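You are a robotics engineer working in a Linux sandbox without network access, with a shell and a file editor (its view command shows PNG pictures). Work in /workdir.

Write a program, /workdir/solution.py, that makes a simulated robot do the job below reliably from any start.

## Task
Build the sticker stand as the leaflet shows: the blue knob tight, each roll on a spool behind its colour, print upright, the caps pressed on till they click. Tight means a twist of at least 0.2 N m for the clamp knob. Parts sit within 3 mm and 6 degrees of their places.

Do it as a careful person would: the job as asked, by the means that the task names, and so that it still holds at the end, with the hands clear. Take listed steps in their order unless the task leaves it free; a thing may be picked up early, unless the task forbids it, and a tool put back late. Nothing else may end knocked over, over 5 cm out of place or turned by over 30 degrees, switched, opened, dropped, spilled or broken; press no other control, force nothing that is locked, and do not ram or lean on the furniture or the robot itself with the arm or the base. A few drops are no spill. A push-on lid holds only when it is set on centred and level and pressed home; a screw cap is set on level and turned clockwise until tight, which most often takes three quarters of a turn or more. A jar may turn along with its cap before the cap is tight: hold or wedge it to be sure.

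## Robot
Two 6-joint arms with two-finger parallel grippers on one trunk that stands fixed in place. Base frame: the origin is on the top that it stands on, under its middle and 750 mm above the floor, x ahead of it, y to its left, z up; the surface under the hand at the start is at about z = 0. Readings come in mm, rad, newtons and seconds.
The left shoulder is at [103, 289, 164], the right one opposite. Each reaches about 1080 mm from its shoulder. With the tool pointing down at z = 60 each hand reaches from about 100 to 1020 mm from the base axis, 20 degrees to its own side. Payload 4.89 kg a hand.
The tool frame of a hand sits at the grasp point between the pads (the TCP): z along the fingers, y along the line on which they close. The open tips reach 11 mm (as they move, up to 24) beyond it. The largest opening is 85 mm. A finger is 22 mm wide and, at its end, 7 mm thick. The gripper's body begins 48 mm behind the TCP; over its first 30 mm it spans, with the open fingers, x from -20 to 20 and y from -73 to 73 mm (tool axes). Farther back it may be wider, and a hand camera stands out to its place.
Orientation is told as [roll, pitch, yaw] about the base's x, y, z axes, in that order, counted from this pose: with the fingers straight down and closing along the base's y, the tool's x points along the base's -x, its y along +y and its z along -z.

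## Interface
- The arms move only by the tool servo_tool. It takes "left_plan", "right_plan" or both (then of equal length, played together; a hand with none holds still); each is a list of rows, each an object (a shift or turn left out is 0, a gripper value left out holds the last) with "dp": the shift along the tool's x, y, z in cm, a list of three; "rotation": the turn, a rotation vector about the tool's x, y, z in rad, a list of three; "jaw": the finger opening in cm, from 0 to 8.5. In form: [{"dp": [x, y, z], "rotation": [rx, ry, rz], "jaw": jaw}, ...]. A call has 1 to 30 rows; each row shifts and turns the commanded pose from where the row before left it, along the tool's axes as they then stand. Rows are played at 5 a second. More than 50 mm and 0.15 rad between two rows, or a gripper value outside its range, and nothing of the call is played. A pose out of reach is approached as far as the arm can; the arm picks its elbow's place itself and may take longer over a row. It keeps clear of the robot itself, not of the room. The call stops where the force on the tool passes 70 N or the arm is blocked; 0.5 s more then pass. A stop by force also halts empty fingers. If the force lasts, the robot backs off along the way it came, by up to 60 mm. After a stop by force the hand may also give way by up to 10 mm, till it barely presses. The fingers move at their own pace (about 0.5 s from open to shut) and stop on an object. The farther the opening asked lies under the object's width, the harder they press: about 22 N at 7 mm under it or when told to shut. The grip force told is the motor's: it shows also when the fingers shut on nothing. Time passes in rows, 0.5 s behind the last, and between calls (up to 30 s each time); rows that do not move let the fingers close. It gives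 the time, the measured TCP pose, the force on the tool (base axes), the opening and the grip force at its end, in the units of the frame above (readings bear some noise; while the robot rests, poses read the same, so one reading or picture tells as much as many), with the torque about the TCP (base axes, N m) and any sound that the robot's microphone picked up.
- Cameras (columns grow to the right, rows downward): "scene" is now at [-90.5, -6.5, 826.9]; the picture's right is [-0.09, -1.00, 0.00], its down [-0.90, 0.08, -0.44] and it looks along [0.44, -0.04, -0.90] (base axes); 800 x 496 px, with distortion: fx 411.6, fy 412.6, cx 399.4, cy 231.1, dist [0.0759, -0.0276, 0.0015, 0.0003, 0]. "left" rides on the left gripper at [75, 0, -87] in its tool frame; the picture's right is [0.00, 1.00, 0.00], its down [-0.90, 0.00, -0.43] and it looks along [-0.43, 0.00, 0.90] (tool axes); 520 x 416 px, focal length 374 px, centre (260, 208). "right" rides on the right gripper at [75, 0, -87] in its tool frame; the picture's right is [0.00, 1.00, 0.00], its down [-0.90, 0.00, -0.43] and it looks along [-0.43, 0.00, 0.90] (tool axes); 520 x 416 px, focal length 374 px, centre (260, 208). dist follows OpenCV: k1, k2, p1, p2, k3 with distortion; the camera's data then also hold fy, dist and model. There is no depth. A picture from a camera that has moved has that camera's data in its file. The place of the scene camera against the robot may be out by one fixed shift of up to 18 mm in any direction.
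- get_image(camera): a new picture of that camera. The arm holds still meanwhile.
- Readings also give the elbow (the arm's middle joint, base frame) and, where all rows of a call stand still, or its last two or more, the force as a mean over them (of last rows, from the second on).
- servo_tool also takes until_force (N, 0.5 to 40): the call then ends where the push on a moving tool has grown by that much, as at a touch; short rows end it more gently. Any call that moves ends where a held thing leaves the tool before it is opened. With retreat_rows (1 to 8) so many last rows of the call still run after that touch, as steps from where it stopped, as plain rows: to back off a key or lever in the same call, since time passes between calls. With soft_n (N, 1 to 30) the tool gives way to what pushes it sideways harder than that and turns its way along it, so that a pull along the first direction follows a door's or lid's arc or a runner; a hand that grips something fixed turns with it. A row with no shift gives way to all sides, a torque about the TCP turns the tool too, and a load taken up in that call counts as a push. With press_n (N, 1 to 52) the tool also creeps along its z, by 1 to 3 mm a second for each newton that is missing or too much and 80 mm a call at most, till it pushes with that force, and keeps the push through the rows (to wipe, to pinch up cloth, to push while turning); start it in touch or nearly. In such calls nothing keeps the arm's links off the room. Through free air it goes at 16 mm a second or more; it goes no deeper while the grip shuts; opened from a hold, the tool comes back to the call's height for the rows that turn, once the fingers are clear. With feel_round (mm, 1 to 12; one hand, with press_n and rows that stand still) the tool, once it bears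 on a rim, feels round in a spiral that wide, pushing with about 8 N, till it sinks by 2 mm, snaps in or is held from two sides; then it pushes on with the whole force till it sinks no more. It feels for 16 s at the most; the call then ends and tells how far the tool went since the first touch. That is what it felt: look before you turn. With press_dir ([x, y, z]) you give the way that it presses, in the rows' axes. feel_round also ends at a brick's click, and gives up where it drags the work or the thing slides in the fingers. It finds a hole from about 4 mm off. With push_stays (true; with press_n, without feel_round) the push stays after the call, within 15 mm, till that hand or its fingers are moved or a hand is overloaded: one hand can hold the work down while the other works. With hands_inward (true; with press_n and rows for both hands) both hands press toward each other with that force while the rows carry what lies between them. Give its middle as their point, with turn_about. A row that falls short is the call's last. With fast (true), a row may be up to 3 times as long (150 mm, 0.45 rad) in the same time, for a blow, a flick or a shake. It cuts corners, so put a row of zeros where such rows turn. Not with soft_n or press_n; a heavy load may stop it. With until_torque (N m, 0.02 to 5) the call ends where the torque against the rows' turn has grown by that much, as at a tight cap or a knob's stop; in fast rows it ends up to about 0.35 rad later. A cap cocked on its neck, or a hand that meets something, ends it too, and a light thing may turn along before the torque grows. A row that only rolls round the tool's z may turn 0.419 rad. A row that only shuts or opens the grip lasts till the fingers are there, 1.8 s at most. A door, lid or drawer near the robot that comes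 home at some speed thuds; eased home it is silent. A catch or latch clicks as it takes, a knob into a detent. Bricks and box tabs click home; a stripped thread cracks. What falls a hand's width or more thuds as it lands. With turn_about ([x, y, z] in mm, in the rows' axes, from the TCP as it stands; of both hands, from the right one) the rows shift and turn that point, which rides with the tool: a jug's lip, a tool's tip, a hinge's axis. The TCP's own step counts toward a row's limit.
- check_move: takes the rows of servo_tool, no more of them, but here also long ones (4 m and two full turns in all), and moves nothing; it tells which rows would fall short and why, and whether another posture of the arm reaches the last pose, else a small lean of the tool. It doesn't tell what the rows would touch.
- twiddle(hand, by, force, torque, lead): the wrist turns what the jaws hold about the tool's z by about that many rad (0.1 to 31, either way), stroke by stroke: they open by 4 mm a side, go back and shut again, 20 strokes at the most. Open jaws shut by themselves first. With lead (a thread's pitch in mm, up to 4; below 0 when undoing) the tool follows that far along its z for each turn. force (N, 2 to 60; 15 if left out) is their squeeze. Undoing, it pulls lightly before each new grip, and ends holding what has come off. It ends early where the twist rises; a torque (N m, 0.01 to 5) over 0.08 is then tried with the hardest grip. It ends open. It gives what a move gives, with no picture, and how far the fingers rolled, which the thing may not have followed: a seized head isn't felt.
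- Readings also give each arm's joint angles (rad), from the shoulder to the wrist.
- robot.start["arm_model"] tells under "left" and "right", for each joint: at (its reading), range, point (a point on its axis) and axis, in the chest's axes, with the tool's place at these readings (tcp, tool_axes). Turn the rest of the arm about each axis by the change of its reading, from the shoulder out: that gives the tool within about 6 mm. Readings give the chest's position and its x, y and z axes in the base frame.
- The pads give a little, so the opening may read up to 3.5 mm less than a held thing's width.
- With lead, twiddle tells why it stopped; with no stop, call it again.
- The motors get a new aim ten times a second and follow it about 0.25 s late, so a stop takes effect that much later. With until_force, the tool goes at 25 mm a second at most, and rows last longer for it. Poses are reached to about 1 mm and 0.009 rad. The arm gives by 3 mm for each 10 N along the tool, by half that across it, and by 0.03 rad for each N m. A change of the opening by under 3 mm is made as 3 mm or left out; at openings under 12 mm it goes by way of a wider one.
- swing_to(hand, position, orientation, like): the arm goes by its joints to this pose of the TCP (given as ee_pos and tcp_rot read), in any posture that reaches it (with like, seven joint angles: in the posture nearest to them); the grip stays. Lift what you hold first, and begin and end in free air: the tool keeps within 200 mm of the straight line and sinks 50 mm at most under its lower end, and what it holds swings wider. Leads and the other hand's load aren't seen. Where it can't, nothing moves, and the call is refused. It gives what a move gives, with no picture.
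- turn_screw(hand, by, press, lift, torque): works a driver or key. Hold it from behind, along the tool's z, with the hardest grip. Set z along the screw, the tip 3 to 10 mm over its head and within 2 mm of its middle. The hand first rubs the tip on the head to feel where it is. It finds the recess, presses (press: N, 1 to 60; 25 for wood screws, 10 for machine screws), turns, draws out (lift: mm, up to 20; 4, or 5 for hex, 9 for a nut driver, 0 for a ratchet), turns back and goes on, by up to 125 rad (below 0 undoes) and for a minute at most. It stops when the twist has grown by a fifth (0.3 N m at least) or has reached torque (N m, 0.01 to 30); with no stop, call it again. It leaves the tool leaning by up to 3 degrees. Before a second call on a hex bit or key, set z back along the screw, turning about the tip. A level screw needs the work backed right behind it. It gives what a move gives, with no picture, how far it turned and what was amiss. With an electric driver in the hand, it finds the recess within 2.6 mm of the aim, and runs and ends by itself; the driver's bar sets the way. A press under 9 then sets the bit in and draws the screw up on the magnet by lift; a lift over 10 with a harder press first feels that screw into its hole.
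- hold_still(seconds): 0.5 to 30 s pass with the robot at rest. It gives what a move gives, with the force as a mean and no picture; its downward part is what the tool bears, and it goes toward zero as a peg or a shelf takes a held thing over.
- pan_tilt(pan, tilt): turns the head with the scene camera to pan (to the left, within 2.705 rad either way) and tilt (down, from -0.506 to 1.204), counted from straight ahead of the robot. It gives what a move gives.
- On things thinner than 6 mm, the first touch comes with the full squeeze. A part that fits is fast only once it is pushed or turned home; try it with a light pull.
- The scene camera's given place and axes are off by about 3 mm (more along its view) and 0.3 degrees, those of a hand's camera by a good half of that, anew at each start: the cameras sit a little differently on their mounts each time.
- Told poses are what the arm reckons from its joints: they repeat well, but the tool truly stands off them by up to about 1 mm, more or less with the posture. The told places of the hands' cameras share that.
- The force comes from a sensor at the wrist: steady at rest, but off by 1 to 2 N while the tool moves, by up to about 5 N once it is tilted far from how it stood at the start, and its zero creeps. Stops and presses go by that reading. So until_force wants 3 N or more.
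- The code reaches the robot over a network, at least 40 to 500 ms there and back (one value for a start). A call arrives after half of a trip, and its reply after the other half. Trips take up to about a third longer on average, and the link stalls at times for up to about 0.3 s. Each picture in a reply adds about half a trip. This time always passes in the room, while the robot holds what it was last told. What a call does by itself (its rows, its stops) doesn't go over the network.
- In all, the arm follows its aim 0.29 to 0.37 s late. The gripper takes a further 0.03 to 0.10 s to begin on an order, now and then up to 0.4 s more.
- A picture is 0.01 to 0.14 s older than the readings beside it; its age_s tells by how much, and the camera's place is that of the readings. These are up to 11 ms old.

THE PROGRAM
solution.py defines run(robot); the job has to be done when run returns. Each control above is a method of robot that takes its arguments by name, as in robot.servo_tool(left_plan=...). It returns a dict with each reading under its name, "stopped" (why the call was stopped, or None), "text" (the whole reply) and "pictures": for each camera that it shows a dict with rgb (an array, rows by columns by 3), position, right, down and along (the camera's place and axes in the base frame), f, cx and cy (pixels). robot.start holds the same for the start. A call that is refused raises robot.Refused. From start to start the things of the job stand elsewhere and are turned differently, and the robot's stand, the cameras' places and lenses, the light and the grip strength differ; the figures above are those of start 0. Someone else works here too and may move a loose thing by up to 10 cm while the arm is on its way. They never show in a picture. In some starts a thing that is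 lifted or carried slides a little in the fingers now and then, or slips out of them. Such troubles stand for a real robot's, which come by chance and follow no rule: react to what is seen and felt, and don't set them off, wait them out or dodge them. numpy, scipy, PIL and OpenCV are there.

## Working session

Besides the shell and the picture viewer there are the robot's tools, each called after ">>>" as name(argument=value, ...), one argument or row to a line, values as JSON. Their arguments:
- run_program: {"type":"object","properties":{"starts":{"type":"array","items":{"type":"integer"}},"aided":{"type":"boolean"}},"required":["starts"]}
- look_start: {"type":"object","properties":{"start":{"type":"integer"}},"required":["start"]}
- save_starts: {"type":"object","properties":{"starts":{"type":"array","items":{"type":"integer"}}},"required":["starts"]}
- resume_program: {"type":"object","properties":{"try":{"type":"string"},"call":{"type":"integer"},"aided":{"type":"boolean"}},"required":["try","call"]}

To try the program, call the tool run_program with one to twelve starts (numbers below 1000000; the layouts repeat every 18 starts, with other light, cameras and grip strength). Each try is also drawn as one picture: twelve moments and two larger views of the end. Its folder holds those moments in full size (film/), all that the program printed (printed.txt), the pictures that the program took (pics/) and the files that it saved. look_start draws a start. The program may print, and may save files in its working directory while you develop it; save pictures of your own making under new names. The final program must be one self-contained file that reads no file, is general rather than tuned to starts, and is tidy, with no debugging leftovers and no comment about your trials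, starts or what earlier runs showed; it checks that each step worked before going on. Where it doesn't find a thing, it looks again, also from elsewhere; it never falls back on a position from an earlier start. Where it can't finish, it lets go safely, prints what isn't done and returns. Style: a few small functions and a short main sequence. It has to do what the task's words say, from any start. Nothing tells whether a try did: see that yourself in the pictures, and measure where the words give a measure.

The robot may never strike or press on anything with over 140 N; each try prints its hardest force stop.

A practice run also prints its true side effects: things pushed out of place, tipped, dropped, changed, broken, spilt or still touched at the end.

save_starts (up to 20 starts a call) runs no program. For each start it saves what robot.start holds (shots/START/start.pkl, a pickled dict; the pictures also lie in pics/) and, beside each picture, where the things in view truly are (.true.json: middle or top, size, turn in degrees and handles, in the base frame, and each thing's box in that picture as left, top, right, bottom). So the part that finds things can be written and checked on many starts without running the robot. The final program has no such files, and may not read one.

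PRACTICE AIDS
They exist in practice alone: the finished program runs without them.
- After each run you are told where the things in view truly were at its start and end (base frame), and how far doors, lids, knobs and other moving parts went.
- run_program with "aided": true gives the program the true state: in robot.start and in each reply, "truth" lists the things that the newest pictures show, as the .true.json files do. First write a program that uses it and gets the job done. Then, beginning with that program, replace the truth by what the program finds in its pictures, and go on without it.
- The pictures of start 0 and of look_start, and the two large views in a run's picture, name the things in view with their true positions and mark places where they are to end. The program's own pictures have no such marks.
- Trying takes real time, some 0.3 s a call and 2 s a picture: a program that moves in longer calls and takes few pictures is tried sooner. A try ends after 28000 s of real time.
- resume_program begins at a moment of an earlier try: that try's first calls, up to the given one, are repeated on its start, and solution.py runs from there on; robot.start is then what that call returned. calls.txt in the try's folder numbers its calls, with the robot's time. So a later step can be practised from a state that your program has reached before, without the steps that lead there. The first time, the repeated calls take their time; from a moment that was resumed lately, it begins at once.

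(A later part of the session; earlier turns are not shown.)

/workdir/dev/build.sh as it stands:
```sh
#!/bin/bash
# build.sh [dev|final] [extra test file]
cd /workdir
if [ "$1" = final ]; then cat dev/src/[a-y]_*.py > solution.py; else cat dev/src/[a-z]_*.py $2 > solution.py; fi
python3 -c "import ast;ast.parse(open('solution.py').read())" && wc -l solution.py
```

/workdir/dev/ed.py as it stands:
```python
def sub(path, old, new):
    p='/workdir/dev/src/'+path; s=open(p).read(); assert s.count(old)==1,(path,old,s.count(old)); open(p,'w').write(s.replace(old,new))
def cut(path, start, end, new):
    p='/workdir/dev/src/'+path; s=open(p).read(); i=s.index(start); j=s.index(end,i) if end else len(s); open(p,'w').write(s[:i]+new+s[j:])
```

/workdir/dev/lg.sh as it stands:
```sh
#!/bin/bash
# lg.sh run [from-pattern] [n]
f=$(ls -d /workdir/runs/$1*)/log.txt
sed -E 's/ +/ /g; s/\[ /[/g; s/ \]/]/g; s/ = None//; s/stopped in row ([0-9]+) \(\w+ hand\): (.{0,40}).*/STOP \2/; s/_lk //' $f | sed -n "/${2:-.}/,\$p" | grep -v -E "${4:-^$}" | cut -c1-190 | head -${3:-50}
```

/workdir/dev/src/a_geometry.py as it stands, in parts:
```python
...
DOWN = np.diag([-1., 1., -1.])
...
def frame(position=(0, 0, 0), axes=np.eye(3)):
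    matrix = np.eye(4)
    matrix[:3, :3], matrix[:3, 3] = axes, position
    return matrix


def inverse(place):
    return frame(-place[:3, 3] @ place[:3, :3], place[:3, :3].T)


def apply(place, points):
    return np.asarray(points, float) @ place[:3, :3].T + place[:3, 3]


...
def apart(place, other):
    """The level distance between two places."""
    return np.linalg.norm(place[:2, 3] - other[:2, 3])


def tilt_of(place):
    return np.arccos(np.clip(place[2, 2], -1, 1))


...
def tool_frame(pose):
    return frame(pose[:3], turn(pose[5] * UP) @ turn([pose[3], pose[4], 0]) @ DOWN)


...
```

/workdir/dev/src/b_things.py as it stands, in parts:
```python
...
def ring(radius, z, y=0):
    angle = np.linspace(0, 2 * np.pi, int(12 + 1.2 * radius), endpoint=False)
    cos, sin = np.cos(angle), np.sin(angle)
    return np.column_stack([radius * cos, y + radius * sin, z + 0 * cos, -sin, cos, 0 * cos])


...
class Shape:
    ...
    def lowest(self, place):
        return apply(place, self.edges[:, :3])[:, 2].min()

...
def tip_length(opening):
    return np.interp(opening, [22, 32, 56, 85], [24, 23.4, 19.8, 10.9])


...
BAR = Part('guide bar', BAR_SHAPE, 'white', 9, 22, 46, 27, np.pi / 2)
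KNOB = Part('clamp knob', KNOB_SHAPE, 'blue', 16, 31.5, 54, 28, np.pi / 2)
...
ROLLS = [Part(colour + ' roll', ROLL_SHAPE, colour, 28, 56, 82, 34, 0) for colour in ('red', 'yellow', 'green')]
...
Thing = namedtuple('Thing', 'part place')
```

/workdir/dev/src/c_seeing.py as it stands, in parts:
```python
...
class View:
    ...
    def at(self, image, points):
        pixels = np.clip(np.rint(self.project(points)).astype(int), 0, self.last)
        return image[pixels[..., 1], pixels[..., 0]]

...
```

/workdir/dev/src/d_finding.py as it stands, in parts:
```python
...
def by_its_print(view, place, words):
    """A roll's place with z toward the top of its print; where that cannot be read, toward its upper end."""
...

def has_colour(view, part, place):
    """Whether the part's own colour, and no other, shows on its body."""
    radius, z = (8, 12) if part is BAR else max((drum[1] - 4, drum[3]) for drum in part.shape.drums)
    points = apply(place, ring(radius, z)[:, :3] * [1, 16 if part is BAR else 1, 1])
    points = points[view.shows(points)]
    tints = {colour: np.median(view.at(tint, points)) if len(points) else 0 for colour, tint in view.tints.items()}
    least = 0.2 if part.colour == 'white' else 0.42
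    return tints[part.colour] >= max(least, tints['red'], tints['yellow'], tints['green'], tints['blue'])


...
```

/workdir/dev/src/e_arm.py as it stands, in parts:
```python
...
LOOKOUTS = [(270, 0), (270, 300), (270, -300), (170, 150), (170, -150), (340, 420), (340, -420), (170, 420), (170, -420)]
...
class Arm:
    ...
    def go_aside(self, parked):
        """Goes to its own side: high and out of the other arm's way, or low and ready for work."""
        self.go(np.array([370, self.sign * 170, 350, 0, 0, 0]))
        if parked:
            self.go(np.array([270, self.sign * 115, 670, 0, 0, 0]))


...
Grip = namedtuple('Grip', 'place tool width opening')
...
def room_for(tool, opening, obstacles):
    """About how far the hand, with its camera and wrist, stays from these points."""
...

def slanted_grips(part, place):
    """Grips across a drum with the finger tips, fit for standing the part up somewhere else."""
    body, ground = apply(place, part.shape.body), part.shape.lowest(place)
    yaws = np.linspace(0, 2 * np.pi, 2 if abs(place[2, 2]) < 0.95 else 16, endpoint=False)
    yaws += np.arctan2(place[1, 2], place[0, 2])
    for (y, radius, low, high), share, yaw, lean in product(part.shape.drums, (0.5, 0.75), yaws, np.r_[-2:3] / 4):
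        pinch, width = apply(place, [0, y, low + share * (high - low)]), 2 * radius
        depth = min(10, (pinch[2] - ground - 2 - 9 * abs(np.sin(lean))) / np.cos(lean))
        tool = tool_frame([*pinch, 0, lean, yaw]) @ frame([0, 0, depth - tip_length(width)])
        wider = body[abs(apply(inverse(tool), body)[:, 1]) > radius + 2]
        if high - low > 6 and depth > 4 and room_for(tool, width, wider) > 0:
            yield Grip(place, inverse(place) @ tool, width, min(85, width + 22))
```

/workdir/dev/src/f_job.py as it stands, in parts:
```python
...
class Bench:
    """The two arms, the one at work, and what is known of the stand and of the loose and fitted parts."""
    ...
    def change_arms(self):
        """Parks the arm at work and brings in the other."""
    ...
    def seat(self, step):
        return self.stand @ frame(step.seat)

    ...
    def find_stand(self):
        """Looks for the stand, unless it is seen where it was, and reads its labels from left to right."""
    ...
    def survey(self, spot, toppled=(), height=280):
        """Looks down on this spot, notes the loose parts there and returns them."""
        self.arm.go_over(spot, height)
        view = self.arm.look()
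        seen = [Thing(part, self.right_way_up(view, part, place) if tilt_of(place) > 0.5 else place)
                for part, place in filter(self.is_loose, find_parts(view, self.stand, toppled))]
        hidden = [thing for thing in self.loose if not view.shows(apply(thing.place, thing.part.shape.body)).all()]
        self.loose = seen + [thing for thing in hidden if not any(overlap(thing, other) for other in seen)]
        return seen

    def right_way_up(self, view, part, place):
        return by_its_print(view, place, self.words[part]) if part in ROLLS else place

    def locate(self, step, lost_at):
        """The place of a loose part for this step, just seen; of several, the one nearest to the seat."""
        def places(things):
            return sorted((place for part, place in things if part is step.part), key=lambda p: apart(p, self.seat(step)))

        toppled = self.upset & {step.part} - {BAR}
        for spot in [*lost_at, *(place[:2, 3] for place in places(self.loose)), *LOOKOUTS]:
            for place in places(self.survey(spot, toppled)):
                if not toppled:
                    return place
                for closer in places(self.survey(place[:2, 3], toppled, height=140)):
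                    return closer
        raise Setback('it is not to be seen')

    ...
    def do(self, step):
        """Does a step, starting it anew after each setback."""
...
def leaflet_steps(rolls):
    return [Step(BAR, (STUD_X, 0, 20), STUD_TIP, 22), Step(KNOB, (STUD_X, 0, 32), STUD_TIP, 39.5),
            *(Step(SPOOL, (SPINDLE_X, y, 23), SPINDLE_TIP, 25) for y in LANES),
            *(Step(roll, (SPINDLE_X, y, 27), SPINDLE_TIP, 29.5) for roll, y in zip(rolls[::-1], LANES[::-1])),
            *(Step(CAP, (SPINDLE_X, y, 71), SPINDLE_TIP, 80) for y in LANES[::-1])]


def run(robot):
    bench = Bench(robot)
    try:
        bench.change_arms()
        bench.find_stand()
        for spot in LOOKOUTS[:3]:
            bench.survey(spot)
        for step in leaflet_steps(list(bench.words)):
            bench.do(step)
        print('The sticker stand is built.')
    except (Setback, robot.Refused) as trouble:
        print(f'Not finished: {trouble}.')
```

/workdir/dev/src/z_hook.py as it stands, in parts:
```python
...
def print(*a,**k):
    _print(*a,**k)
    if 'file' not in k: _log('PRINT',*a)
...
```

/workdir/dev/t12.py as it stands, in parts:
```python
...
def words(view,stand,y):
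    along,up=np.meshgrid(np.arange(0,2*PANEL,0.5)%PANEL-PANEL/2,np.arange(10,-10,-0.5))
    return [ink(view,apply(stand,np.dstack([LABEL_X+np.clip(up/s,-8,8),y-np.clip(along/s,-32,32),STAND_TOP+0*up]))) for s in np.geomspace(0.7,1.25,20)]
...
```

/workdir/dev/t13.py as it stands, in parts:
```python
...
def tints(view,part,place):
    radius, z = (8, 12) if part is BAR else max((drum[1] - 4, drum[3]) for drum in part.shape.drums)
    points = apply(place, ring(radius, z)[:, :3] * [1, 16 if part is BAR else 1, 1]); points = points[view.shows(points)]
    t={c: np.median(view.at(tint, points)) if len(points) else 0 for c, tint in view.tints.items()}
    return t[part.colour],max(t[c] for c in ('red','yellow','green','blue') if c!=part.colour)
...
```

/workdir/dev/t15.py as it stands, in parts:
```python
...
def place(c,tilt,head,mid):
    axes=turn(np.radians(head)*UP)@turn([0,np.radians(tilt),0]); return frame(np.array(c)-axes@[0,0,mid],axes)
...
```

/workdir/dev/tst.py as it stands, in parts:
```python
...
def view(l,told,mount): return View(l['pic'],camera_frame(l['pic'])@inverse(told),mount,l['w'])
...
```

```bash
cd /workdir/dev; cp -r src old/src_025; python3 - <<'EOF'
from ed import *
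sub('d_finding.py','''def has_colour(''','''def by_its_hub(view, place):
    """A knob's place with its foot at the end where brass shows; where none does, the lower end or the one given."""
    def brass(trial):
        return view.at(view.tints['yellow'], apply(trial, ring(5, 1.5)[:, :3])).mean() + 0.1 * trial[2, 2]

    flipped = place @ frame([0, 0, 22.3], DOWN)
    return flipped if brass(flipped) > brass(place) + 0.1 else place


def has_colour(''')
sub('f_job.py','''        seen = [Thing(part, self.right_way_up(view, part, place) if tilt_of(place) > 0.5 else place)
''','''        seen = [Thing(part, self.right_way_up(view, part, place) if part is KNOB or tilt_of(place) > 0.5 else place)
''')
sub('f_job.py','''        return by_its_print(view, place, self.words[part]) if part in ROLLS else place
''','''        """The place with the part's two ends told apart."""
        if part in ROLLS:
            return by_its_print(view, place, self.words[part])
        return by_its_hub(view, place) if part is KNOB else place
''')
sub('f_job.py','''just seen; of several, the one nearest to the seat."""
        def places(things):
            return sorted((place for part, place in things if part is step.part), key=lambda p: apart(p, self.seat(step)))
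''','''just seen; of several, a standing one near the seat."""
        def places(things):
            return sorted((place for part, place in things if part is step.part),
                          key=lambda place: (tilt_of(place) > 0.5, apart(place, self.seat(step))))
''')
cut('e_arm.py','def slanted_grips',None,'''def slanted_grips(part, place):
    """Grips across the longest drum that the fingers can get at, fit for standing the part up somewhere else."""
    body, ground, grips = apply(place, part.shape.body), part.shape.lowest(place), []
    yaws = np.linspace(0, 2 * np.pi, 2 if abs(place[2, 2]) < 0.95 else 16, endpoint=False)
    yaws += np.arctan2(place[1, 2], place[0, 2])
    for y, radius, low, high in sorted(part.shape.drums, key=lambda drum: drum[2] - drum[3]):
        for share, yaw, lean in product((0.5, 0.75), yaws, np.r_[-2:3] / 4):
            pinch, width = apply(place, [0, y, low + share * (high - low)]), 2 * radius
            depth = min(max(10, 0.6 * radius), (pinch[2] - ground - 2 - 9 * abs(np.sin(lean))) / np.cos(lean))
            tool = tool_frame([*pinch, 0, lean, yaw]) @ frame([0, 0, depth - tip_length(width)])
            wider = body[abs(apply(inverse(tool), body)[:, 1]) > radius + 2]
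            if depth > 4 and room_for(tool, width, wider) > 0:
                grips.append(Grip(place, inverse(place) @ tool, width, min(85, width + 22)))
        if grips and part is not BAR:
            break
    return grips


''')
EOF
tail -5 src/e_arm.py; head -3 src/f_job.py
```

```text
        if grips and part is not BAR:
            break
    return grips


# ---------------------------------------------------------------- the job

class Bench:
```

```bash
cd /workdir/dev; python3 - <<'EOF'
from ed import *
sub('e_arm.py','''        if grips and part is not BAR:
''','''        if grips:
''')
cut('f_job.py','def run(robot):',None,'''def run(robot):
    bench = Bench(robot)
    try:
        bench.change_arms()
        bench.find_stand()
        for spot in LOOKOUTS[:3]:
            bench.survey(spot)
        for step in leaflet_steps(list(bench.words)):
            bench.do(step)
        bench.arm.go_aside(parked=False)
        print('The sticker stand is built.')
    except (Setback, robot.Refused) as trouble:
        undone = leaflet_steps(list(bench.words) or ROLLS)[len(bench.fitted):]
        print(f'Stopped: {trouble}. Not fitted: {", ".join(step.part.name for step in undone) or "nothing"}.')
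''')
EOF
./build.sh dev
```

```text
1040 solution.py
```

>>> run_program(
  starts=[106,107,108,109,110,111],
)

```text
start 106: the program ran to its end; ended at 802 s after 436 calls; force stops 0; side effects: none; picture: runs/026_start106/film.png
truly, at the start (base frame, mm): roll spool middle [360.0, 200.0, 32.0], turned -90.0 degrees; red sticker roll middle [377.0, -366.0, 28.0], turned 35.0 degrees; roll spool middle [235.0, 205.0, 32.0], turned -90.0 degrees; yellow sticker roll middle [285.0, -275.0, 28.0], turned -90.0 degrees; roll spool middle [300.0, 310.0, 32.0], turned -90.0 degrees; green sticker roll middle [380.0, -275.0, 28.0], turned -90.0 degrees; guide bar middle [105.0, -6.0, 26.0], turned -94.0 degrees; spindle cap middle [200.0, -275.0, 19.0], turned -90.0 degrees; spindle cap middle [205.0, -350.0, 19.0], turned -90.0 degrees; spindle cap middle [280.0, -365.0, 19.0], turned -90.0 degrees; clamp knob middle [200.0, 295.0, 17.0], turned -90.0 degrees; leaflet middle [545.0, -40.0, 133.0], turned -90.0 degrees; sticker stand base middle [320.0, -40.0, 45.0], turned -90.0 degrees; sticker kit board middle [295.0, -40.0, 19.0], turned -90.0 degrees
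truly, at the end (base frame, mm): roll spool middle [355.0, -140.0, 47.0], turned -90.0 degrees; red sticker roll middle [355.0, 60.0, 47.0], turned 34.0 degrees; roll spool middle [355.0, -40.0, 47.0], turned -90.0 degrees; yellow sticker roll middle [355.0, -40.0, 47.0], turned -90.0 degrees; roll spool middle [355.0, 60.0, 47.0], turned -90.0 degrees; green sticker roll middle [355.0, -140.0, 47.0], turned -90.0 degrees; guide bar middle [265.0, -40.0, 46.0], turned 90.0 degrees; spindle cap middle [355.0, 60.0, 81.0], turned -90.0 degrees; spindle cap middle [355.0, -140.0, 81.0], turned -70.0 degrees; spindle cap middle [355.0, -40.0, 81.0], turned -90.0 degrees; clamp knob middle [265.0, -40.0, 41.0], turned 34.0 degrees; leaflet middle [545.0, -40.0, 133.0], turned -90.0 degrees; sticker stand base middle [320.0, -40.0, 45.0], turned -90.0 degrees; sticker kit board middle [295.0, -40.0, 19.0], turned -90.0 degrees
guide bar: the stand is not where it was
cap: it has to be stood up and gripped anew
The sticker stand is built.

start 107: the program ran to its end; ended at 630 s after 356 calls; force stops 0; side effects: none; picture: runs/026_start107/film.png
truly, at the start (base frame, mm): roll spool middle [360.0, 200.0, 32.0], turned -90.0 degrees; red sticker roll middle [365.0, -370.0, 28.0], turned -90.0 degrees; roll spool middle [235.0, 205.0, 32.0], turned -90.0 degrees; yellow sticker roll middle [276.0, -287.0, 28.0], turned 103.0 degrees; roll spool middle [300.0, 310.0, 32.0], turned -90.0 degrees; green sticker roll middle [374.0, -268.0, 28.0], turned -169.0 degrees; guide bar middle [115.0, -21.0, 26.0], turned -94.0 degrees; spindle cap middle [200.0, -275.0, 19.0], turned -90.0 degrees; spindle cap middle [205.0, -350.0, 19.0], turned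 -90.0 degrees; spindle cap middle [267.0, -378.0, 19.0], turned 32.0 degrees; leaflet middle [545.0, -40.0, 133.0], turned -90.0 degrees; sticker stand base middle [320.0, -40.0, 45.0], turned -90.0 degrees; sticker kit board middle [295.0, -40.0, 19.0], turned -90.0 degrees
truly, at the end (base frame, mm): roll spool middle [355.0, -140.0, 47.0], turned -90.0 degrees; red sticker roll middle [355.0, 60.0, 47.0], turned -90.0 degrees; roll spool middle [355.0, -40.0, 47.0], turned -89.0 degrees; yellow sticker roll middle [356.0, -40.0, 47.0], turned 59.0 degrees; roll spool middle [355.0, 60.0, 47.0], turned -84.0 degrees; green sticker roll middle [356.0, -140.0, 47.0], turned -170.0 degrees; guide bar middle [264.0, -41.0, 46.0], turned -90.0 degrees; spindle cap middle [354.0, 60.0, 81.0], turned -90.0 degrees; spindle cap middle [355.0, -40.0, 81.0], turned -68.0 degrees; spindle cap middle [355.0, -140.0, 81.0], turned 33.0 degrees; clamp knob middle [265.0, -41.0, 41.0], turned -107.0 degrees; leaflet middle [545.0, -40.0, 133.0], turned -90.0 degrees; sticker stand base middle [320.0, -40.0, 45.0], turned -90.0 degrees; sticker kit board middle [295.0, -40.0, 19.0], turned -90.0 degrees
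yellow roll: it is not where it was
The sticker stand is built.

start 108: the program ran to its end; ended at 703 s after 331 calls; force stops 0; side effects: none; picture: runs/026_start108/film.png
truly, at the start (base frame, mm): roll spool middle [360.0, 200.0, 32.0], turned -90.0 degrees; red sticker roll middle [365.0, -370.0, 28.0], turned -90.0 degrees; roll spool middle [235.0, 205.0, 32.0], turned -90.0 degrees; yellow sticker roll middle [285.0, -275.0, 28.0], turned -90.0 degrees; roll spool middle [300.0, 310.0, 32.0], turned -90.0 degrees; green sticker roll middle [380.0, -275.0, 28.0], turned -90.0 degrees; guide bar middle [188.0, -40.0, 34.0], turned -90.0 degrees; spindle cap middle [200.0, -275.0, 19.0], turned -90.0 degrees; spindle cap middle [280.0, -365.0, 19.0], turned -90.0 degrees; clamp knob middle [200.0, 295.0, 17.0], turned -90.0 degrees
truly, at the end (base frame, mm): roll spool middle [356.0, -140.0, 47.0], turned -90.0 degrees; red sticker roll middle [355.0, 60.0, 47.0], turned -90.0 degrees; roll spool middle [355.0, -40.0, 47.0], turned -90.0 degrees; yellow sticker roll middle [356.0, -40.0, 47.0], turned -90.0 degrees; roll spool middle [355.0, 60.0, 47.0], turned -90.0 degrees; green sticker roll middle [355.0, -140.0, 47.0], turned -90.0 degrees; guide bar middle [264.0, -40.0, 46.0], turned -90.0 degrees; spindle cap middle [355.0, 60.0, 81.0], turned -90.0 degrees; spindle cap middle [355.0, -140.0, 81.0], turned -69.0 degrees; spindle cap middle [355.0, -40.0, 81.0], turned -90.0 degrees; clamp knob middle [265.0, -40.0, 41.0], turned -122.0 degrees; leaflet middle [545.0, -40.0, 133.0], turned -90.0 degrees; sticker stand base middle [320.0, -40.0, 45.0], turned -90.0 degrees; sticker kit board middle [295.0, -40.0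, 19.0], turned -90.0 degrees
The sticker stand is built.

start 109: the program ran to its end; ended at 636 s after 356 calls; force stops 0; side effects: none; picture: runs/026_start109/film.png
truly, at the start (base frame, mm): roll spool middle [360.0, 200.0, 32.0], turned -90.0 degrees; red sticker roll middle [365.0, -370.0, 28.0], turned -90.0 degrees; roll spool middle [235.0, 205.0, 32.0], turned -90.0 degrees; yellow sticker roll middle [285.0, -275.0, 28.0], turned -90.0 degrees; roll spool middle [300.0, 310.0, 32.0], turned -90.0 degrees; green sticker roll middle [380.0, -275.0, 28.0], turned -90.0 degrees; guide bar middle [188.0, -40.0, 34.0], turned -90.0 degrees; spindle cap middle [200.0, -275.0, 19.0], turned -90.0 degrees; spindle cap middle [280.0, -365.0, 19.0], turned -90.0 degrees; clamp knob middle [200.0, 295.0, 17.0], turned -90.0 degrees
truly, at the end (base frame, mm): roll spool middle [355.0, -140.0, 47.0], turned -90.0 degrees; red sticker roll middle [355.0, 60.0, 47.0], turned -90.0 degrees; roll spool middle [355.0, -40.0, 47.0], turned -90.0 degrees; yellow sticker roll middle [354.0, -40.0, 47.0], turned -90.0 degrees; roll spool middle [354.0, 60.0, 47.0], turned -91.0 degrees; green sticker roll middle [355.0, -141.0, 47.0], turned -90.0 degrees; guide bar middle [264.0, -40.0, 46.0], turned -90.0 degrees; spindle cap middle [354.0, 60.0, 81.0], turned -90.0 degrees; spindle cap middle [355.0, -140.0, 81.0], turned -68.0 degrees; spindle cap middle [354.0, -40.0, 81.0], turned -90.0 degrees; clamp knob middle [264.0, -40.0, 41.0], turned -121.0 degrees; leaflet middle [545.0, -40.0, 133.0], turned -90.0 degrees; sticker stand base middle [319.0, -40.0, 45.0], turned -90.0 degrees; sticker kit board middle [295.0, -40.0,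 19.0], turned -90.0 degrees
spool: it is not where it was
The sticker stand is built.

start 110: the program ran to its end; ended at 579 s after 331 calls; force stops 0; side effects: none; picture: runs/026_start110/film.png
truly, at the start (base frame, mm): roll spool middle [360.0, 200.0, 32.0], turned -90.0 degrees; red sticker roll middle [365.0, -370.0, 28.0], turned -90.0 degrees; roll spool middle [235.0, 205.0, 32.0], turned -90.0 degrees; yellow sticker roll middle [303.0, -259.0, 28.0], turned -2.0 degrees; roll spool middle [300.0, 310.0, 32.0], turned -90.0 degrees; green sticker roll middle [397.0, -275.0, 28.0], turned 134.0 degrees; guide bar middle [188.0, -40.0, 34.0], turned -90.0 degrees; spindle cap middle [200.0, -275.0, 19.0], turned -90.0 degrees; spindle cap middle [205.0, -350.0, 19.0], turned -90.0 degrees; spindle cap middle [280.0, -365.0, 19.0], turned -90.0 degrees; clamp knob middle [200.0, 295.0, 17.0], turned -90.0 degrees; leaflet middle [545.0, -40.0, 133.0], turned -90.0 degrees; sticker stand base middle [320.0, -40.0, 45.0], turned -90.0 degrees; sticker kit board middle [295.0, -40.0, 19.0], turned -90.0 degrees
truly, at the end (base frame, mm): roll spool middle [355.0, -140.0, 47.0], turned -43.0 degrees; red sticker roll middle [354.0, 59.0, 47.0], turned -90.0 degrees; roll spool middle [355.0, -40.0, 47.0], turned -90.0 degrees; yellow sticker roll middle [355.0, -40.0, 47.0], turned -1.0 degrees; roll spool middle [354.0, 60.0, 47.0], turned -89.0 degrees; green sticker roll middle [354.0, -140.0, 47.0], turned 132.0 degrees; guide bar middle [264.0, -41.0, 46.0], turned -90.0 degrees; spindle cap middle [354.0, 60.0, 81.0], turned -90.0 degrees; spindle cap middle [355.0, -140.0, 81.0], turned -68.0 degrees; spindle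 cap middle [355.0, -40.0, 81.0], turned -90.0 degrees; clamp knob middle [265.0, -41.0, 41.0], turned -126.0 degrees; leaflet middle [545.0, -40.0, 133.0], turned -90.0 degrees; sticker stand base middle [320.0, -40.0, 45.0], turned -90.0 degrees; sticker kit board middle [295.0, -40.0, 19.0], turned -90.0 degrees
The sticker stand is built.

start 111: the program ran to its end; ended at 792 s after 405 calls; force stops 0; side effects: none; picture: runs/026_start111/film.png
truly, at the start (base frame, mm): roll spool middle [360.0, 200.0, 32.0], turned -90.0 degrees; red sticker roll middle [365.0, -370.0, 28.0], turned -90.0 degrees; roll spool middle [235.0, 205.0, 32.0], turned -90.0 degrees; yellow sticker roll middle [298.0, -270.0, 28.0], turned 154.0 degrees; roll spool middle [300.0, 310.0, 32.0], turned -90.0 degrees; green sticker roll middle [394.0, -277.0, 28.0], turned 110.0 degrees; guide bar middle [188.0, -40.0, 34.0], turned -90.0 degrees; spindle cap middle [200.0, -275.0, 19.0], turned -90.0 degrees; spindle cap middle [205.0, -350.0, 19.0], turned -90.0 degrees; spindle cap middle [295.0, -347.0, 19.0], turned -107.0 degrees; clamp knob middle [200.0, 295.0, 17.0], turned -90.0 degrees; leaflet middle [545.0, -40.0, 133.0], turned -90.0 degrees; sticker stand base middle [320.0, -40.0, 45.0], turned -90.0 degrees; sticker kit board middle [295.0, -40.0, 19.0], turned -90.0 degrees
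truly, at the end (base frame, mm): roll spool middle [355.0, -141.0, 47.0], turned -90.0 degrees; red sticker roll middle [356.0, 59.0, 47.0], turned -121.0 degrees; roll spool middle [355.0, -40.0, 47.0], turned -90.0 degrees; yellow sticker roll middle [355.0, -40.0, 47.0], turned 154.0 degrees; roll spool middle [356.0, 60.0, 47.0], turned -90.0 degrees; green sticker roll middle [356.0, -141.0, 47.0], turned 110.0 degrees; guide bar middle [265.0, -41.0, 46.0], turned -90.0 degrees; spindle cap middle [355.0, 60.0, 81.0], turned -90.0 degrees; spindle cap middle [355.0, -140.0, 81.0], turned -69.0 degrees; spindle cap middle [355.0, -40.0, 81.0], turned -108.0 degrees; clamp knob middle [265.0, -41.0, 41.0], turned -113.0 degrees; leaflet middle [545.0, -40.0, 133.0], turned -90.0 degrees; sticker stand base middle [320.0, -40.0, 45.0], turned -90.0 degrees; sticker kit board middle [295.0, -40.0, 19.0], turned -90.0 degrees
red roll: it has to be stood up and gripped anew
yellow roll: it slipped out of the fingers
The sticker stand is built.
```

```bash
cd /workdir; dev/lg.sh 026_start106 'look 4 ' 60 'unreachable' | cut -c1-170; echo ......; grep -n "PRINT" runs/026_start106/log.txt
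```

```text
look 4 survey
 survey [270 -300] {} yello[285 -275 11] red r[377 -365 10] cap[201 -275 14] green[379 -275 12] cap[206 -349 12] cap[280 -365 8]
[31.6] r go [136.8 -4.93 280. 0. 0.45 -0.] -> [136.2 -6. 279.7 0. 0.44 0.] f [0.7, -0.6, 0.1] w 85.2 
look 5 survey
 survey [107. -5.] {} guide[104 -4 1]
[36.4] r go [370 -170 350 0 0 0] -> [370. -169.4 350.1 0. 0.01 -0.] f [-0.3, 0.6, -0.4] w 85.2 
[39.0] r go [270 -115 670 0 0 0] -> [269.2 -115. 669.4 -0. -0.01 -0.] f [-0.4, 0.5, 0.2] w 85.2 
[41.6] l go [370 170 350 0 0 0] -> [369.7 170.1 350.1 0. 0. 0.] f [-0.1, 0.0, 0.1] w 85.2 
[42.6] l jaw 85 -> [369.5 170.2 349.8 0. 0. 0.] f [-0.3, -0.1, 0.1] w 85.2 
[44.5] l go [300. 0. 280. 0. 0.45 0.] -> [300. -0.3 280. -0. 0.44 -0.] f [0.0, 0.4, -1.0] w 85.2 
look 6 calibrate
 mount [0.51 2.26 -2.48]
[49.2] l go [94.17 -138.95 135. 0. 0. 1.75] -> [93.6 -139.3 136.1 0. 0. 1.75] f [0.1, -0.3, 0.3] w 85.2 
look 7 pick
 follow guide bar OK [103.8 -4.42 0.56] tilt 0.0 yaw -4.3 d [-0.39 -0.1 -0.69] score 0.82
[51.5] l go [93.79 -139.05 135. -0. 0. 1.6] -> [93.7 -139.6 136.2 0. 0. 1.59] f [-0.1, -0.3, 0.5] w 85.2 
[52.9] l jaw 30 -> [93.7 -139.6 136.1 0. 0. 1.59] f [-0.2, -0.1, 0.2] w 30.4 
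[55.4] l probe [93.79 -139.05 91.56 -0. 0. 1.6] ('step', 10) = False -> [93.9 -139.3 91.9 0. 0. 1.59] f [-0.1, -0.1, 0.1] w 30.4 
[58.0] l probe [93.79 -139.05 46.56 -0. 0. 1.6] ('step', 10) = False -> [93.8 -139.6 47.3 0. 0. 1.59] f [-0.4, -0.3, 0.2] w 30.4 
look 8 pick
 follow guide bar OK [103.16 -6.2 -0.06] tilt 0.0 yaw -4.2 d [-0.63 -1.77 -0.61] score 0.73
[59.5] l jaw 0 -> [93.8 -139.7 47.5 0. 0. 1.59] f [-0.1, -0.3, 0.4] w 8.1 
[60.9] l go [93.79 -139.05 102.16 -0. 0. 1.6] 25 -> [93.7 -139.7 103. 0. 0.01 1.59] f [-0.2, 0.1, -1.9] w 8.1 
[63.1] l go [264.96 -173.25 102.16 0. 0. 1.67] 25 -> [264.8 -173.4 101.7 0. -0. 1.67] f [-1.2, 0.9, -1.0] w 8.1 
[64.1] l go [264.96 -173.25 96.16 0. 0. 1.67] 15 -> [265. -173.2 96.3 0. 0. 1.67] f [-0.3, -0.9, -0.5] w 8.1 
look 9 look_at_stand
 stand [320.15 -39.36 0.6] tilt 0.0 yaw -0.0 RAISED
== FIT guide bar (-55, 0, 20) RAISED
PRINT guide bar: the stand is not where it was
[66.2] l go [264.97 -173.23 160. 0. 0. 1.67] 25 -> [264.8 -173.3 160.2 -0. 0.01 1.67] f [-0.2, -0.2, -2.2] w 8.1 
[67.8] l go [181.83 -172.58 160. 0. 0. 1.57] 25 -> [181.4 -172.1 159.9 0.01 0. 1.57] f [0.3, 0.0, -1.7] w 8.1 
[70.0] l go [181.83 -172.58 69.18 0. 0. 1.57] 15 -> [181.5 -173.3 69.1 0. 0. 1.57] f [-0.1, -0.7, -0.9] w 8.1 
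[71.9] l probe [181.73 -172.8 10. 0. 0. 1.57] ('step', 4) = True -> [181.7 -173.4 56.9 -0. 0.01 1.57] f [0.4, -2.0, 0.8] w 8.1 STOP the force on the tool changed by as mu
[73.1] l jaw 30 -> [181.4 -173. 56.8 0. -0. 1.57] f [-0.1, 0.1, -0.2] w 30.4 
[74.3] l go [181.76 -172.73 101.9 0. 0. 1.57] -> [181.1 -172.7 101.7 0. -0. 1.57] f [-0.3, -0.1, -0.2] w 30.4 
[75.3] l go [181.76 -172.73 135. 0. 0. 1.57] -> [181.3 -172.8 134.8 0. 0. 1.57] f [-0.4, -0.2, -0.5] w 30.4 
[76.7] l jaw 85 -> [181.4 -172.9 134.9 0. 0. 1.57] f [-0.2, -0.2, -0.5] w 85.2 
[80.2] l go [300. 0. 280. 0. 0.45 0.] -> [300.4 0.2 280.8 -0. 0.45 -0.] f [-0.2, 0.1, -1.1] w 85.2 
look 10 find_stand
[83.8] l go [265.15 -39.35 150. 0. 0. 1.57] -> [265.3 -39.8 150.2 -0. -0. 1.57] f [-0.1, -0.4, -0.1] w 85.2 
look 11 look_at_stand
 stand [319.07 -38.26 -0.47] tilt 0.0 yaw -0.1 score 0.98
 follow guide bar LOST [263.94 -35.56 19.42] tilt 1.3 yaw -0.1 d [-0.13 2.62 -4.11] score 0.04
[87.8] l go [211.7 -173.4 280. 0. 0.45 0.] -> [211.5 -172.8 279.7 0. 0.45 -0.] f [-0.2, 0.4, -1.0] w 85.2 
look 12 survey
 survey [182. -173.] {} yello[285 -274 8] cap[200 -274 8] guide[121 -53 4]t4h-176 cap[205 -349 10] green[380 -274 8]
[93.3] l go [116.24 -53.61 135. 0.06 -0.03 -1.1] -> [116.1 -53.2 134.8 0.06 -0.03 -1.1] f [0.2, -0.4, -0.1] w 85.2 
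look 13 pick
 follow guide bar OK [120.46 -54.57 4.51] tilt 4.4 yaw -153.1 d [-0.69 -1.31 0.46] score 0.79
[95.8] l go [114.97 -54.47 135. 0.07 -0.04 -1.1] -> [115.1 -54.4 134.8 0.07 -0.03 -1.1] f [0.1, -0.1, -0.1] w 85.2 
[97.2] l jaw 46 -> [115. -54.4 134.7 0.07 -0.03 -1.1] f [0.0, -0.1, -0.1] w 45.9 
[100.3] l probe [114.97 -54.47 76.3 0.07 -0.04 -1.1] ('step', 10) = False -> [115.1 -55. 76.6 0.07 -0.03 -1.1] f [0.0, -0.6, -0.4] w 45.9 
[102.9] l probe [118.4 -54.53 31.43 0.07 -0.04 -1.1] ('step', 10) = False -> [118.8 -55.9 31.9 0.07 -0.03 -1.1] f [-0.1, 0.1, 0.0] w 45.9 
look 14 pick
 follow guide bar OK [120.17 -54.17 5.28] tilt 4.5 yaw -153.1 d [-0.28 0.39 0.77] score 0.82
[104.4] l jaw 0 -> [118.6 -55.8 31.9 0.07 -0.04 -1.1] f [-0.5, 0.8, 1.1] w 22.0 
[106.0] l go [118.4 -54.53 121.21 0.07 -0.04 -1.1] 25 -> [118.2 -55.1 121.4 0.07 -0.04 -1.1] f [-0.3, -0.2, -2.8] w 22.0 
[111.0] l go [263.9 -36.68 121.21 -0.01 -0.01 1.57] 25 -> [264.7 -37.9 122.2 -0.01 -0.01 1.56] f [0.0, 0.1, -3.0] w 22.0 
[112.6] l go [263.9 -36.68 74.2 -0.01 -0.01 1.57] 15 -> [264.2 -36.8 74.6 -0.01 -0.01 1.56] f [0.0, -0.1, -2.7] w 22.0 
look 15 look_at_stand
......
49:PRINT guide bar: the stand is not where it was
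361:PRINT cap: it has to be stood up and gripped anew
503:PRINT The sticker stand is built.
```

View /workdir/runs/026_start106/film.png

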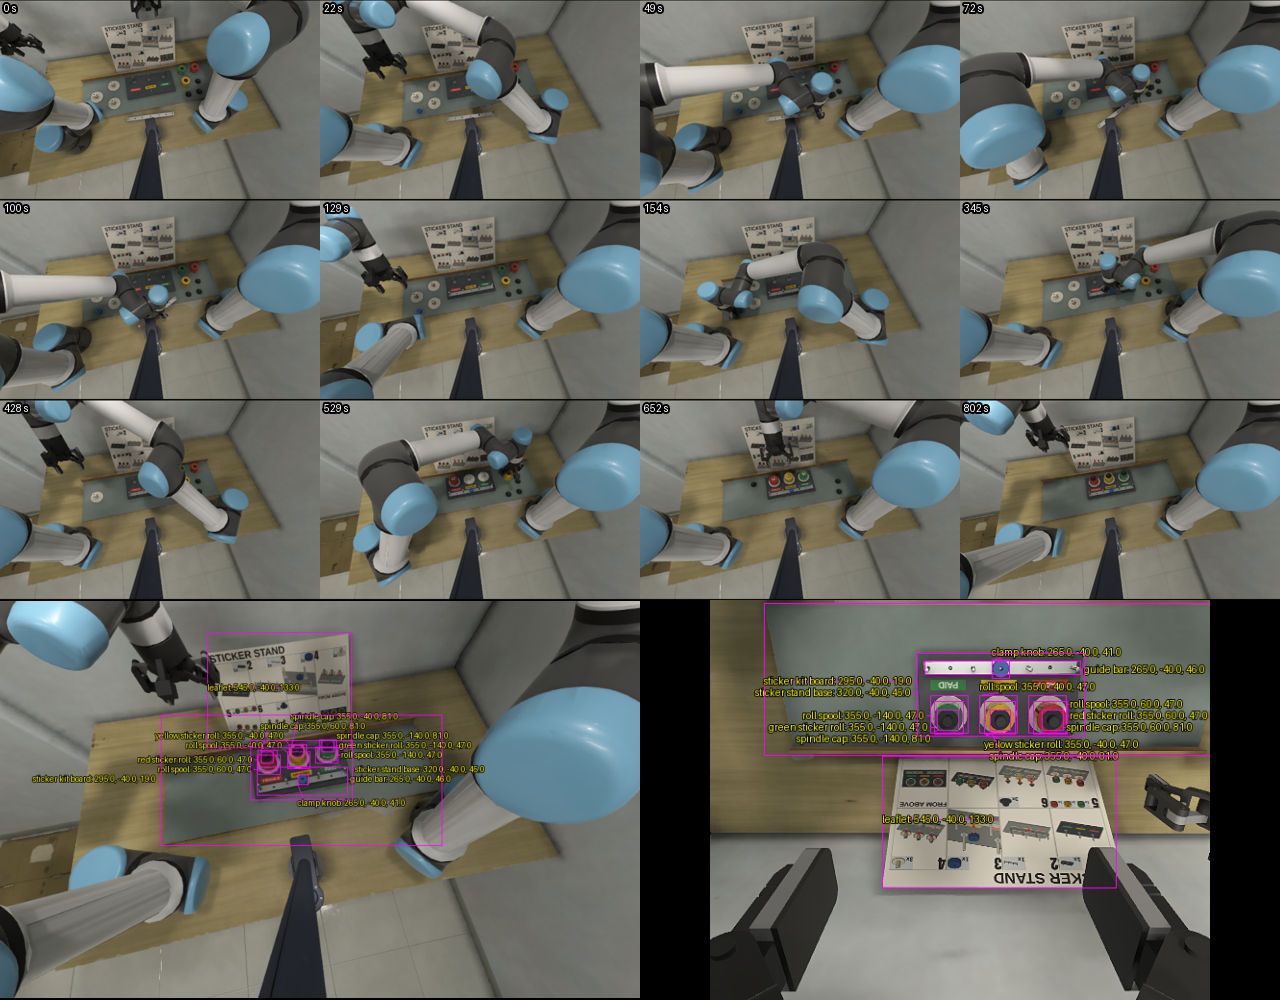

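```bash
cd /workdir; sed -n 18,34p runs/026_start106/log.txt | cut -c1-200; grep -n -B1 -A3 "guide" runs/026_start107/log.txt | head -40 | cut -c1-200; ls runs/026_start106; grep -n check_move runs/026_start106/calls.txt | head -20
```

```text
  survey [ 270 -300] {} yello[ 285 -275   11] red r[ 377 -365   10] cap[ 201 -275   14] green[ 379 -275   12] cap[ 206 -349   12] cap[ 280 -365    8]
[31.6] r go [136.8   -4.93 280.     0.     0.45  -0.  ] = None -> [136.2   -6.   279.7    0.     0.44   0.  ] f [0.7, -0.6, 0.1] w 85.2 
look 5 _lk survey
  survey [107.  -5.] {} guide[104  -4   1]
  unreachable [300.     0.   280.     0.     0.45   0.  ]
  unreachable [300.     0.   280.     0.     0.45   0.  ]
[36.4] r go [ 370 -170  350    0    0    0] = None -> [ 370.   -169.4   350.1     0.      0.01   -0.  ] f [-0.3, 0.6, -0.4] w 85.2 
[39.0] r go [ 270 -115  670    0    0    0] = None -> [ 269.2  -115.    669.4    -0.     -0.01   -0.  ] f [-0.4, 0.5, 0.2] w 85.2 
[41.6] l go [370 170 350   0   0   0] = None -> [369.7 170.1 350.1   0.    0.    0. ] f [-0.1, 0.0, 0.1] w 85.2 
[42.6] l jaw 85 = None -> [369.5 170.2 349.8   0.    0.    0. ] f [-0.3, -0.1, 0.1] w 85.2 
[44.5] l go [300.     0.   280.     0.     0.45   0.  ] = None -> [300.    -0.3  280.    -0.     0.44  -0.  ] f [0.0, 0.4, -1.0] w 85.2 
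look 6 _lk calibrate
  mount [ 0.51  2.26 -2.48]
  unreachable [300.     0.   280.     0.     0.45   0.  ]
  unreachable [300.     0.   280.     0.     0.45   0.  ]
[49.2] l go [  94.17 -138.95  135.      0.      0.      1.75] = None -> [  93.6  -139.3   136.1     0.      0.      1.75] f [0.1, -0.3, 0.3] w 85.2 
look 7 _lk pick
11-look 2 _lk survey
12:  survey [270   0] {} spool[233 206   6] guide[116 -22   4]
13-[18.4] r go [300.   300.   280.     0.     0.45  -0.  ] = None -> [299.3  299.9  281.1    0.     0.45   0.01] f [1.3, 0.0, 1.2] w 85.1 
14-look 3 _lk survey
15-  survey [270 300] {} spool[299 310   6] clamp[182 299   4] spool[234 204   6] spool[360 199   5]
--
20-look 5 _lk survey
21:  survey [116. -22.] {} guide[114 -21   4]
22-[35.1] r go [113.98 -20.75 135.     0.     0.     1.5 ] = None -> [113.4 -20.5 134.7  -0.   -0.    1.5] f [-0.1, 0.1, 0.9] w 85.1 
23-look 6 _lk pick
24:  follow guide bar OK [114.75 -21.99   0.39] tilt 0.0 yaw -3.9 d [ 0.78 -1.24 -3.58] score 0.72
25-[37.3] r go [114.75 -21.99 135.    -0.     0.     1.5 ] = None -> [114.4 -21.4 134.8  -0.   -0.    1.5] f [-0.1, 0.1, 0.2] w 85.1 
26-[38.5] r jaw 46 = None -> [114.4 -21.4 134.8  -0.   -0.    1.5] f [-0.2, 0.1, 0.3] w 46.1 
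27-[41.7] r probe [114.75 -21.99  72.39  -0.     0.     1.5 ] ('step', 10) = False -> [114.5 -21.6  72.9  -0.   -0.    1.5] f [-0.2, 0.2, 0.7] w 46.1 
--
29-look 7 _lk pick
30:  follow guide bar OK [114.3  -22.39   0.5 ] tilt 0.0 yaw -3.9 d [-0.46 -0.39  0.11] score 0.75
31-[45.7] r jaw 0 = None -> [114.7 -21.9  27.5  -0.   -0.    1.5] f [-0.2, -0.8, 1.0] w 22.1 
32-[47.1] r go [114.75 -21.99  81.78  -0.     0.     1.5 ] 25 = None -> [114.8 -21.7  81.9  -0.   -0.    1.5] f [-0.2, -0.2, -2.7] w 22.1 
33-[49.2] r go [263.98 -39.59  81.78  -0.    -0.     1.57] 25 = None -> [264.2  -39.4   81.7    0.    -0.01   1.57] f [-0.6, -0.1, -2.3] w 22.1 
--
36-  stand [319.14 -41.46   1.51] tilt 0.0 yaw 0.1 score 0.61
37:  follow guide bar OK [263.86 -40.3   48.47] tilt 0.0 yaw 0.1 d [0.04 0.09 0.05] score 0.81
38-[51.9] r go [263.93 -41.16  73.45  -0.01  -0.     1.57] = None -> [263.6  -41.4   73.6   -0.    -0.     1.57] f [0.1, 0.2, -2.0] w 22.1 
39-[56.0] r probe [263.83 -41.23  44.35  -0.01  -0.     1.57] ('step', 2) = True -> [263.7  -40.8   47.5   -0.    -0.     1.57] f [0.0, 0.0, -1.1] w 22.1 stopped in row 15 (right hand): the force on t
40-look 9 _lk lower
41:  follow guide bar OK [263.66 -41.19  21.01] tilt 0.0 yaw 0.1 d [0.01 0.67 0.18] score 0.80
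42-[57.9] r jaw 46 = None -> [263.8  -40.8   47.7   -0.    -0.01   1.57] f [0.0, -0.1, 0.7] w 45.4 
43-[59.1] r go [263.57 -41.41  92.5   -0.01  -0.     1.57] = None -> [263.4  -41.4   92.7   -0.    -0.01   1.57] f [0.2, 0.1, 0.2] w 45.4 
44-[60.2] r go [263.57 -41.41 135.    -0.01  -0.     1.57] = None -> [263.4  -41.5  135.    -0.    -0.01   1.57] f [0.2, -0.3, -0.2] w 45.4 
--
48-  stand [319.18 -41.09   0.8 ] tilt 0.0 yaw 0.1 score 0.92
49:  follow guide bar OK [263.76 -42.86  24.4 ] tilt 0.0 yaw 0.1 d [-0.42 -1.7  -0.4 ] score 0.58
50:== FIT guide bar (-55, 0, 20) None
51-[66.0] r go [212.05 298.68 280.     0.     0.45  -0.  ] = None -> [212.8  299.3  279.5   -0.     0.44  -0.  ] f [1.1, -0.9, 1.3] w 85.1 
52-look 11 _lk survey
53-  survey [182. 299.] {} spool[300 310   5] clamp[184 299   4] spool[235 204   5] spool[360 200   7]
calls.txt
film
film.png
log.pkl
log.txt
pics
printed.txt
solution.py
5:5 8.2 s check_move
8:8 10.9 s check_move
11:11 12.6 s check_move
14:14 16.9 s check_move
17:17 22.1 s check_move
20:20 29.0 s check_move
23:23 33.9 s check_move
24:24 34.0 s check_move
29:29 42.7 s check_move
32:32 45.3 s check_move
33:33 45.4 s check_move
34:34 45.6 s check_move
37:37 50.3 s check_move
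48:48 64.8 s check_move
57:57 76.8 s check_move
62:62 84.4 s check_move
65:65 90.5 s check_move
66:66 90.6 s check_move
69:69 94.7 s check_move
70:70 94.8 s check_move
```

```bash
cd /workdir; sed -n 340,400p runs/026_start106/log.txt | grep -v unreach | sed -E 's/ +/ /g' | cut -c1-200
```

```text
== FIT green roll (35, -100, 27) None
[582.5] l go [ 231.76 -274.57 280. 0. 0.45 0. ] = None -> [ 232. -274.3 280.2 0. 0.45 0. ] f [-0.5, 0.4, -1.8] w 84.9 
look 62 _lk survey
 survey [ 202. -275.] {} cap[ 200 -275 10] cap[ 204 -350 8] cap[ 279 -365 8]
[586.1] l go [ 199.53 -274.78 135. 0. -0. -0. ] = None -> [ 199.8 -274.9 135.4 0. 0. 0. ] f [-0.3, -0.3, -0.8] w 84.9 
look 63 _lk pick
 follow cap OK [ 199.41 -274.76 8.61] tilt 0.0 yaw -0.0 d [-0.12 0.02 -1.02] score 0.75
[587.9] l go [ 199.41 -274.76 135. -0. -0. -0. ] = None -> [ 199.6 -275. 135.4 0. 0. 0. ] f [0.1, -0.2, -0.5] w 84.9 
[589.0] l jaw 44 = None -> [ 199.6 -275. 135.4 0. 0. 0. ] f [-0.2, -0.3, -0.6] w 45.0 
[592.0] l probe [ 199.41 -274.76 80.61 -0. -0. -0. ] ('step', 10) = False -> [ 199.5 -275.4 80.3 0. 0. 0. ] f [-0.4, -0.1, -0.5] w 44.3 
[594.6] l probe [ 199.41 -274.76 35.61 -0. -0. -0. ] ('step', 10) = False -> [ 199.4 -275.4 35.5 0. 0. 0. ] f [-0.1, -0.3, -0.5] w 44.3 
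look 64 _lk pick
 follow cap OK [ 199.24 -274.5 8.01] tilt 0.0 yaw 0.0 d [-0.17 0.26 -0.6 ] score 0.72
[596.1] l jaw 0 = None -> [ 199.4 -275.4 35.7 0. 0. 0. ] f [-0.1, -0.4, -0.3] w 22.0 
[597.7] l go [ 199.41 -274.76 122.4 -0. -0. -0. ] 25 = None -> [ 199.5 -275.2 122.2 0. 0. 0. ] f [-0.6, -0.6, -1.3] w 22.0 
[601.5] l go [354.3 60.24 122.4 -0. 0. 0. ] 25 = None -> [353.7 59.8 121.6 -0. 0. 0. ] f [-0.7, -0.2, -1.0] w 22.0 
[602.4] l go [354.3 60.24 116.4 -0. 0. 0. ] 15 = None -> [353.6 59.5 115.6 0. 0. 0. ] f [-0.5, -0.4, -0.9] w 22.0 
look 65 _lk look_at_stand
 stand [319.16 -39.88 -0.16] tilt 0.0 yaw 0.1 score 0.98
 follow cap OK [357.75 59.72 85.48] tilt 6.1 yaw -0.0 d [ 4.67 0.1 -2.55] score 0.72
== FIT cap (35, 100, 71) RAISED
PRINT cap: it has to be stood up and gripped anew
[604.7] l go [354.09 60.01 160. -0. 0. 0. ] 25 = None -> [353.5 59.5 159.5 0. 0. 0. ] f [-0.2, -0.1, -1.1] w 22.0 
[606.8] l go [372.65 200.1 160. 0. 0.11 0. ] 25 = None -> [372.6 200.4 159.2 0. 0.11 0. ] f [-0.3, -0.1, -1.1] w 22.0 
[609.0] l go [372.65 200.1 63.41 0. 0.11 0. ] 15 = None -> [372.6 200. 62.6 0. 0.11 0. ] f [-0.4, -0.1, -0.8] w 22.0 
[611.4] l probe [372.63 200.07 10. 0. 0.11 0. ] ('step', 4) = True -> [372.7 200. 36.8 0. 0.11 0. ] f [-0.1, 0.1, -0.9] w 22.0 stopped in row 9 (left hand): the force on the tool changed by as much as
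[612.6] l jaw 44 = None -> [372.7 200. 36.9 0. 0.11 0. ] f [-0.2, -0.1, -0.8] w 43.7 
[613.8] l go [377.37 200.05 81.55 0. 0.11 0. ] = None -> [377.4 200.2 82. -0. 0.11 0. ] f [-0.5, -0.2, -1.1] w 44.0 
[614.9] l go [377.37 200.05 135. 0. 0.11 0. ] = None -> [377.3 200.1 135.5 -0. 0.11 0. ] f [-0.3, -0.2, -1.7] w 44.0 
[616.3] l jaw 85 = None -> [377.4 200.1 135.4 0. 0.11 0. ] f [-0.1, -0.1, -1.6] w 85.2 
[618.8] l go [300. 0. 280. 0. 0.45 0. ] = None -> [299.9 -0.5 280.3 -0. 0.44 -0. ] f [-0.2, 0.5, -2.1] w 85.2 
look 66 _lk find_stand
[620.6] l go [354.07 60.15 150. 0. 0. 0. ] = None -> [354.3 60.3 151.1 -0. 0.01 0. ] f [-0.3, -0.3, -0.8] w 85.2 
look 67 _lk look_at_stand
 stand [319.41 -39.85 -0.41] tilt 0.0 yaw 0.1 score 0.98
 follow cap OK [347.37 60.58 65.19] tilt 0.0 yaw 0.1 d [-6.95 0.39 -9.41] score 0.63
[623.0] l go [402.7 200. 280. 0. 0.45 0. ] = None -> [402.6 199.5 280.3 0. 0.44 0. ] f [-0.1, 0.0, -2.2] w 85.2 
look 68 _lk survey
 survey [373. 200.] {} cap[371 200 11]
[637.0] l go [400.98 200.24 140. 0. 0.45 0. ] = None -> [401.1 199.6 140.2 0. 0.45 0. ] f [-0.1, 0.2, -2.1] w 85.2 
look 69 _lk survey
 survey [371. 200.] {'height': 140} cap[371 201 8]
[643.2] l go [370 170 350 0 0 0] = None -> [370. 170.5 350. 0. 0. -0. ] f [-0.2, -0.4, -1.4] w 85.2 
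[645.8] l go [270 115 670 0 0 0] = None -> [270. 116.3 670.8 -0. -0. -0. ] f [-0.4, 0.1, -1.3] w 85.2 
[648.3] r go [ 370 -170 350 0 0 0] = None -> [ 370.3 -170.7 350.4 -0. 0. 0. ] f [0.4, 1.4, 0.2] w 85.2 
[649.3] r jaw 85 = None -> [ 370.6 -170.4 349.9 -0. 0. 0.01] f [0.0, 1.1, 0.4] w 85.2 
[651.2] r go [300. 0. 280. 0. 0.45 -0. ] = None -> [300. -0.4 279.7 -0. 0.45 0. ] f [0.6, 0.0, 0.6] w 85.2 
look 70 _lk calibrate
 mount [0.43 1.41 0.03]
[654.2] r go [371.06 200.54 135. -0. 0. -0. ] = None -> [370.8 200. 134. -0. 0. 0. ] f [0.2, 0.9, 0.3] w 85.2 
look 71 _lk pick
 follow cap OK [371.29 200.43 8.1 ] tilt 0.0 yaw 0.0 d [ 0.23 -0.11 -0.19] score 0.71
[656.0] r go [371.29 200.43 135. 0. -0. 0. ] = None -> [371. 199.9 134.8 -0. -0. -0. ] f [0.4, 0.9, 0.3] w 85.2 
[657.1] r jaw 44 = None -> [371. 199.9 134.8 -0. -0. -0. ] f [-0.1, 1.0, -0.1] w 44.3 
[660.1] r probe [371.29 200.43 80.1 0. -0. 0. ] ('step', 10) = False -> [371. 200.1 79.9 -0. -0. -0. ] f [0.3, 0.8, 0.1] w 44.3 
[662.7] r probe [371.29 200.43 35.1 0. -0. 0. ] ('step', 10) = False -> [370.7 200.2 34.7 -0. 0. 0. ] f [0.3, 1.0, -0.1] w 44.3 
look 72 _lk pick
 follow cap OK [371.15 200.29 7.7 ] tilt 0.0 yaw 0.0 d [-0.13 -0.15 -0.4 ] score 0.71
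[664.4] r jaw 0 = None -> [370.7 200. 35.1 0. -0. 0. ] f [0.1, 1.0, 0.2] w 22.0 
[666.0] r go [371.29 200.43 121.99 0. -0. 0. ] 25 = None -> [371.2 200.2 121.9 0. -0. 0. ] f [0.0, 0.7, 0.0] w 22.0 
[668.0] r go [353.86 60.19 121.99 -0. -0. 0. ] 25 = None -> [354. 59.7 121.4 0. -0. 0. ] f [0.2, 0.4, 0.2] w 22.0 
```

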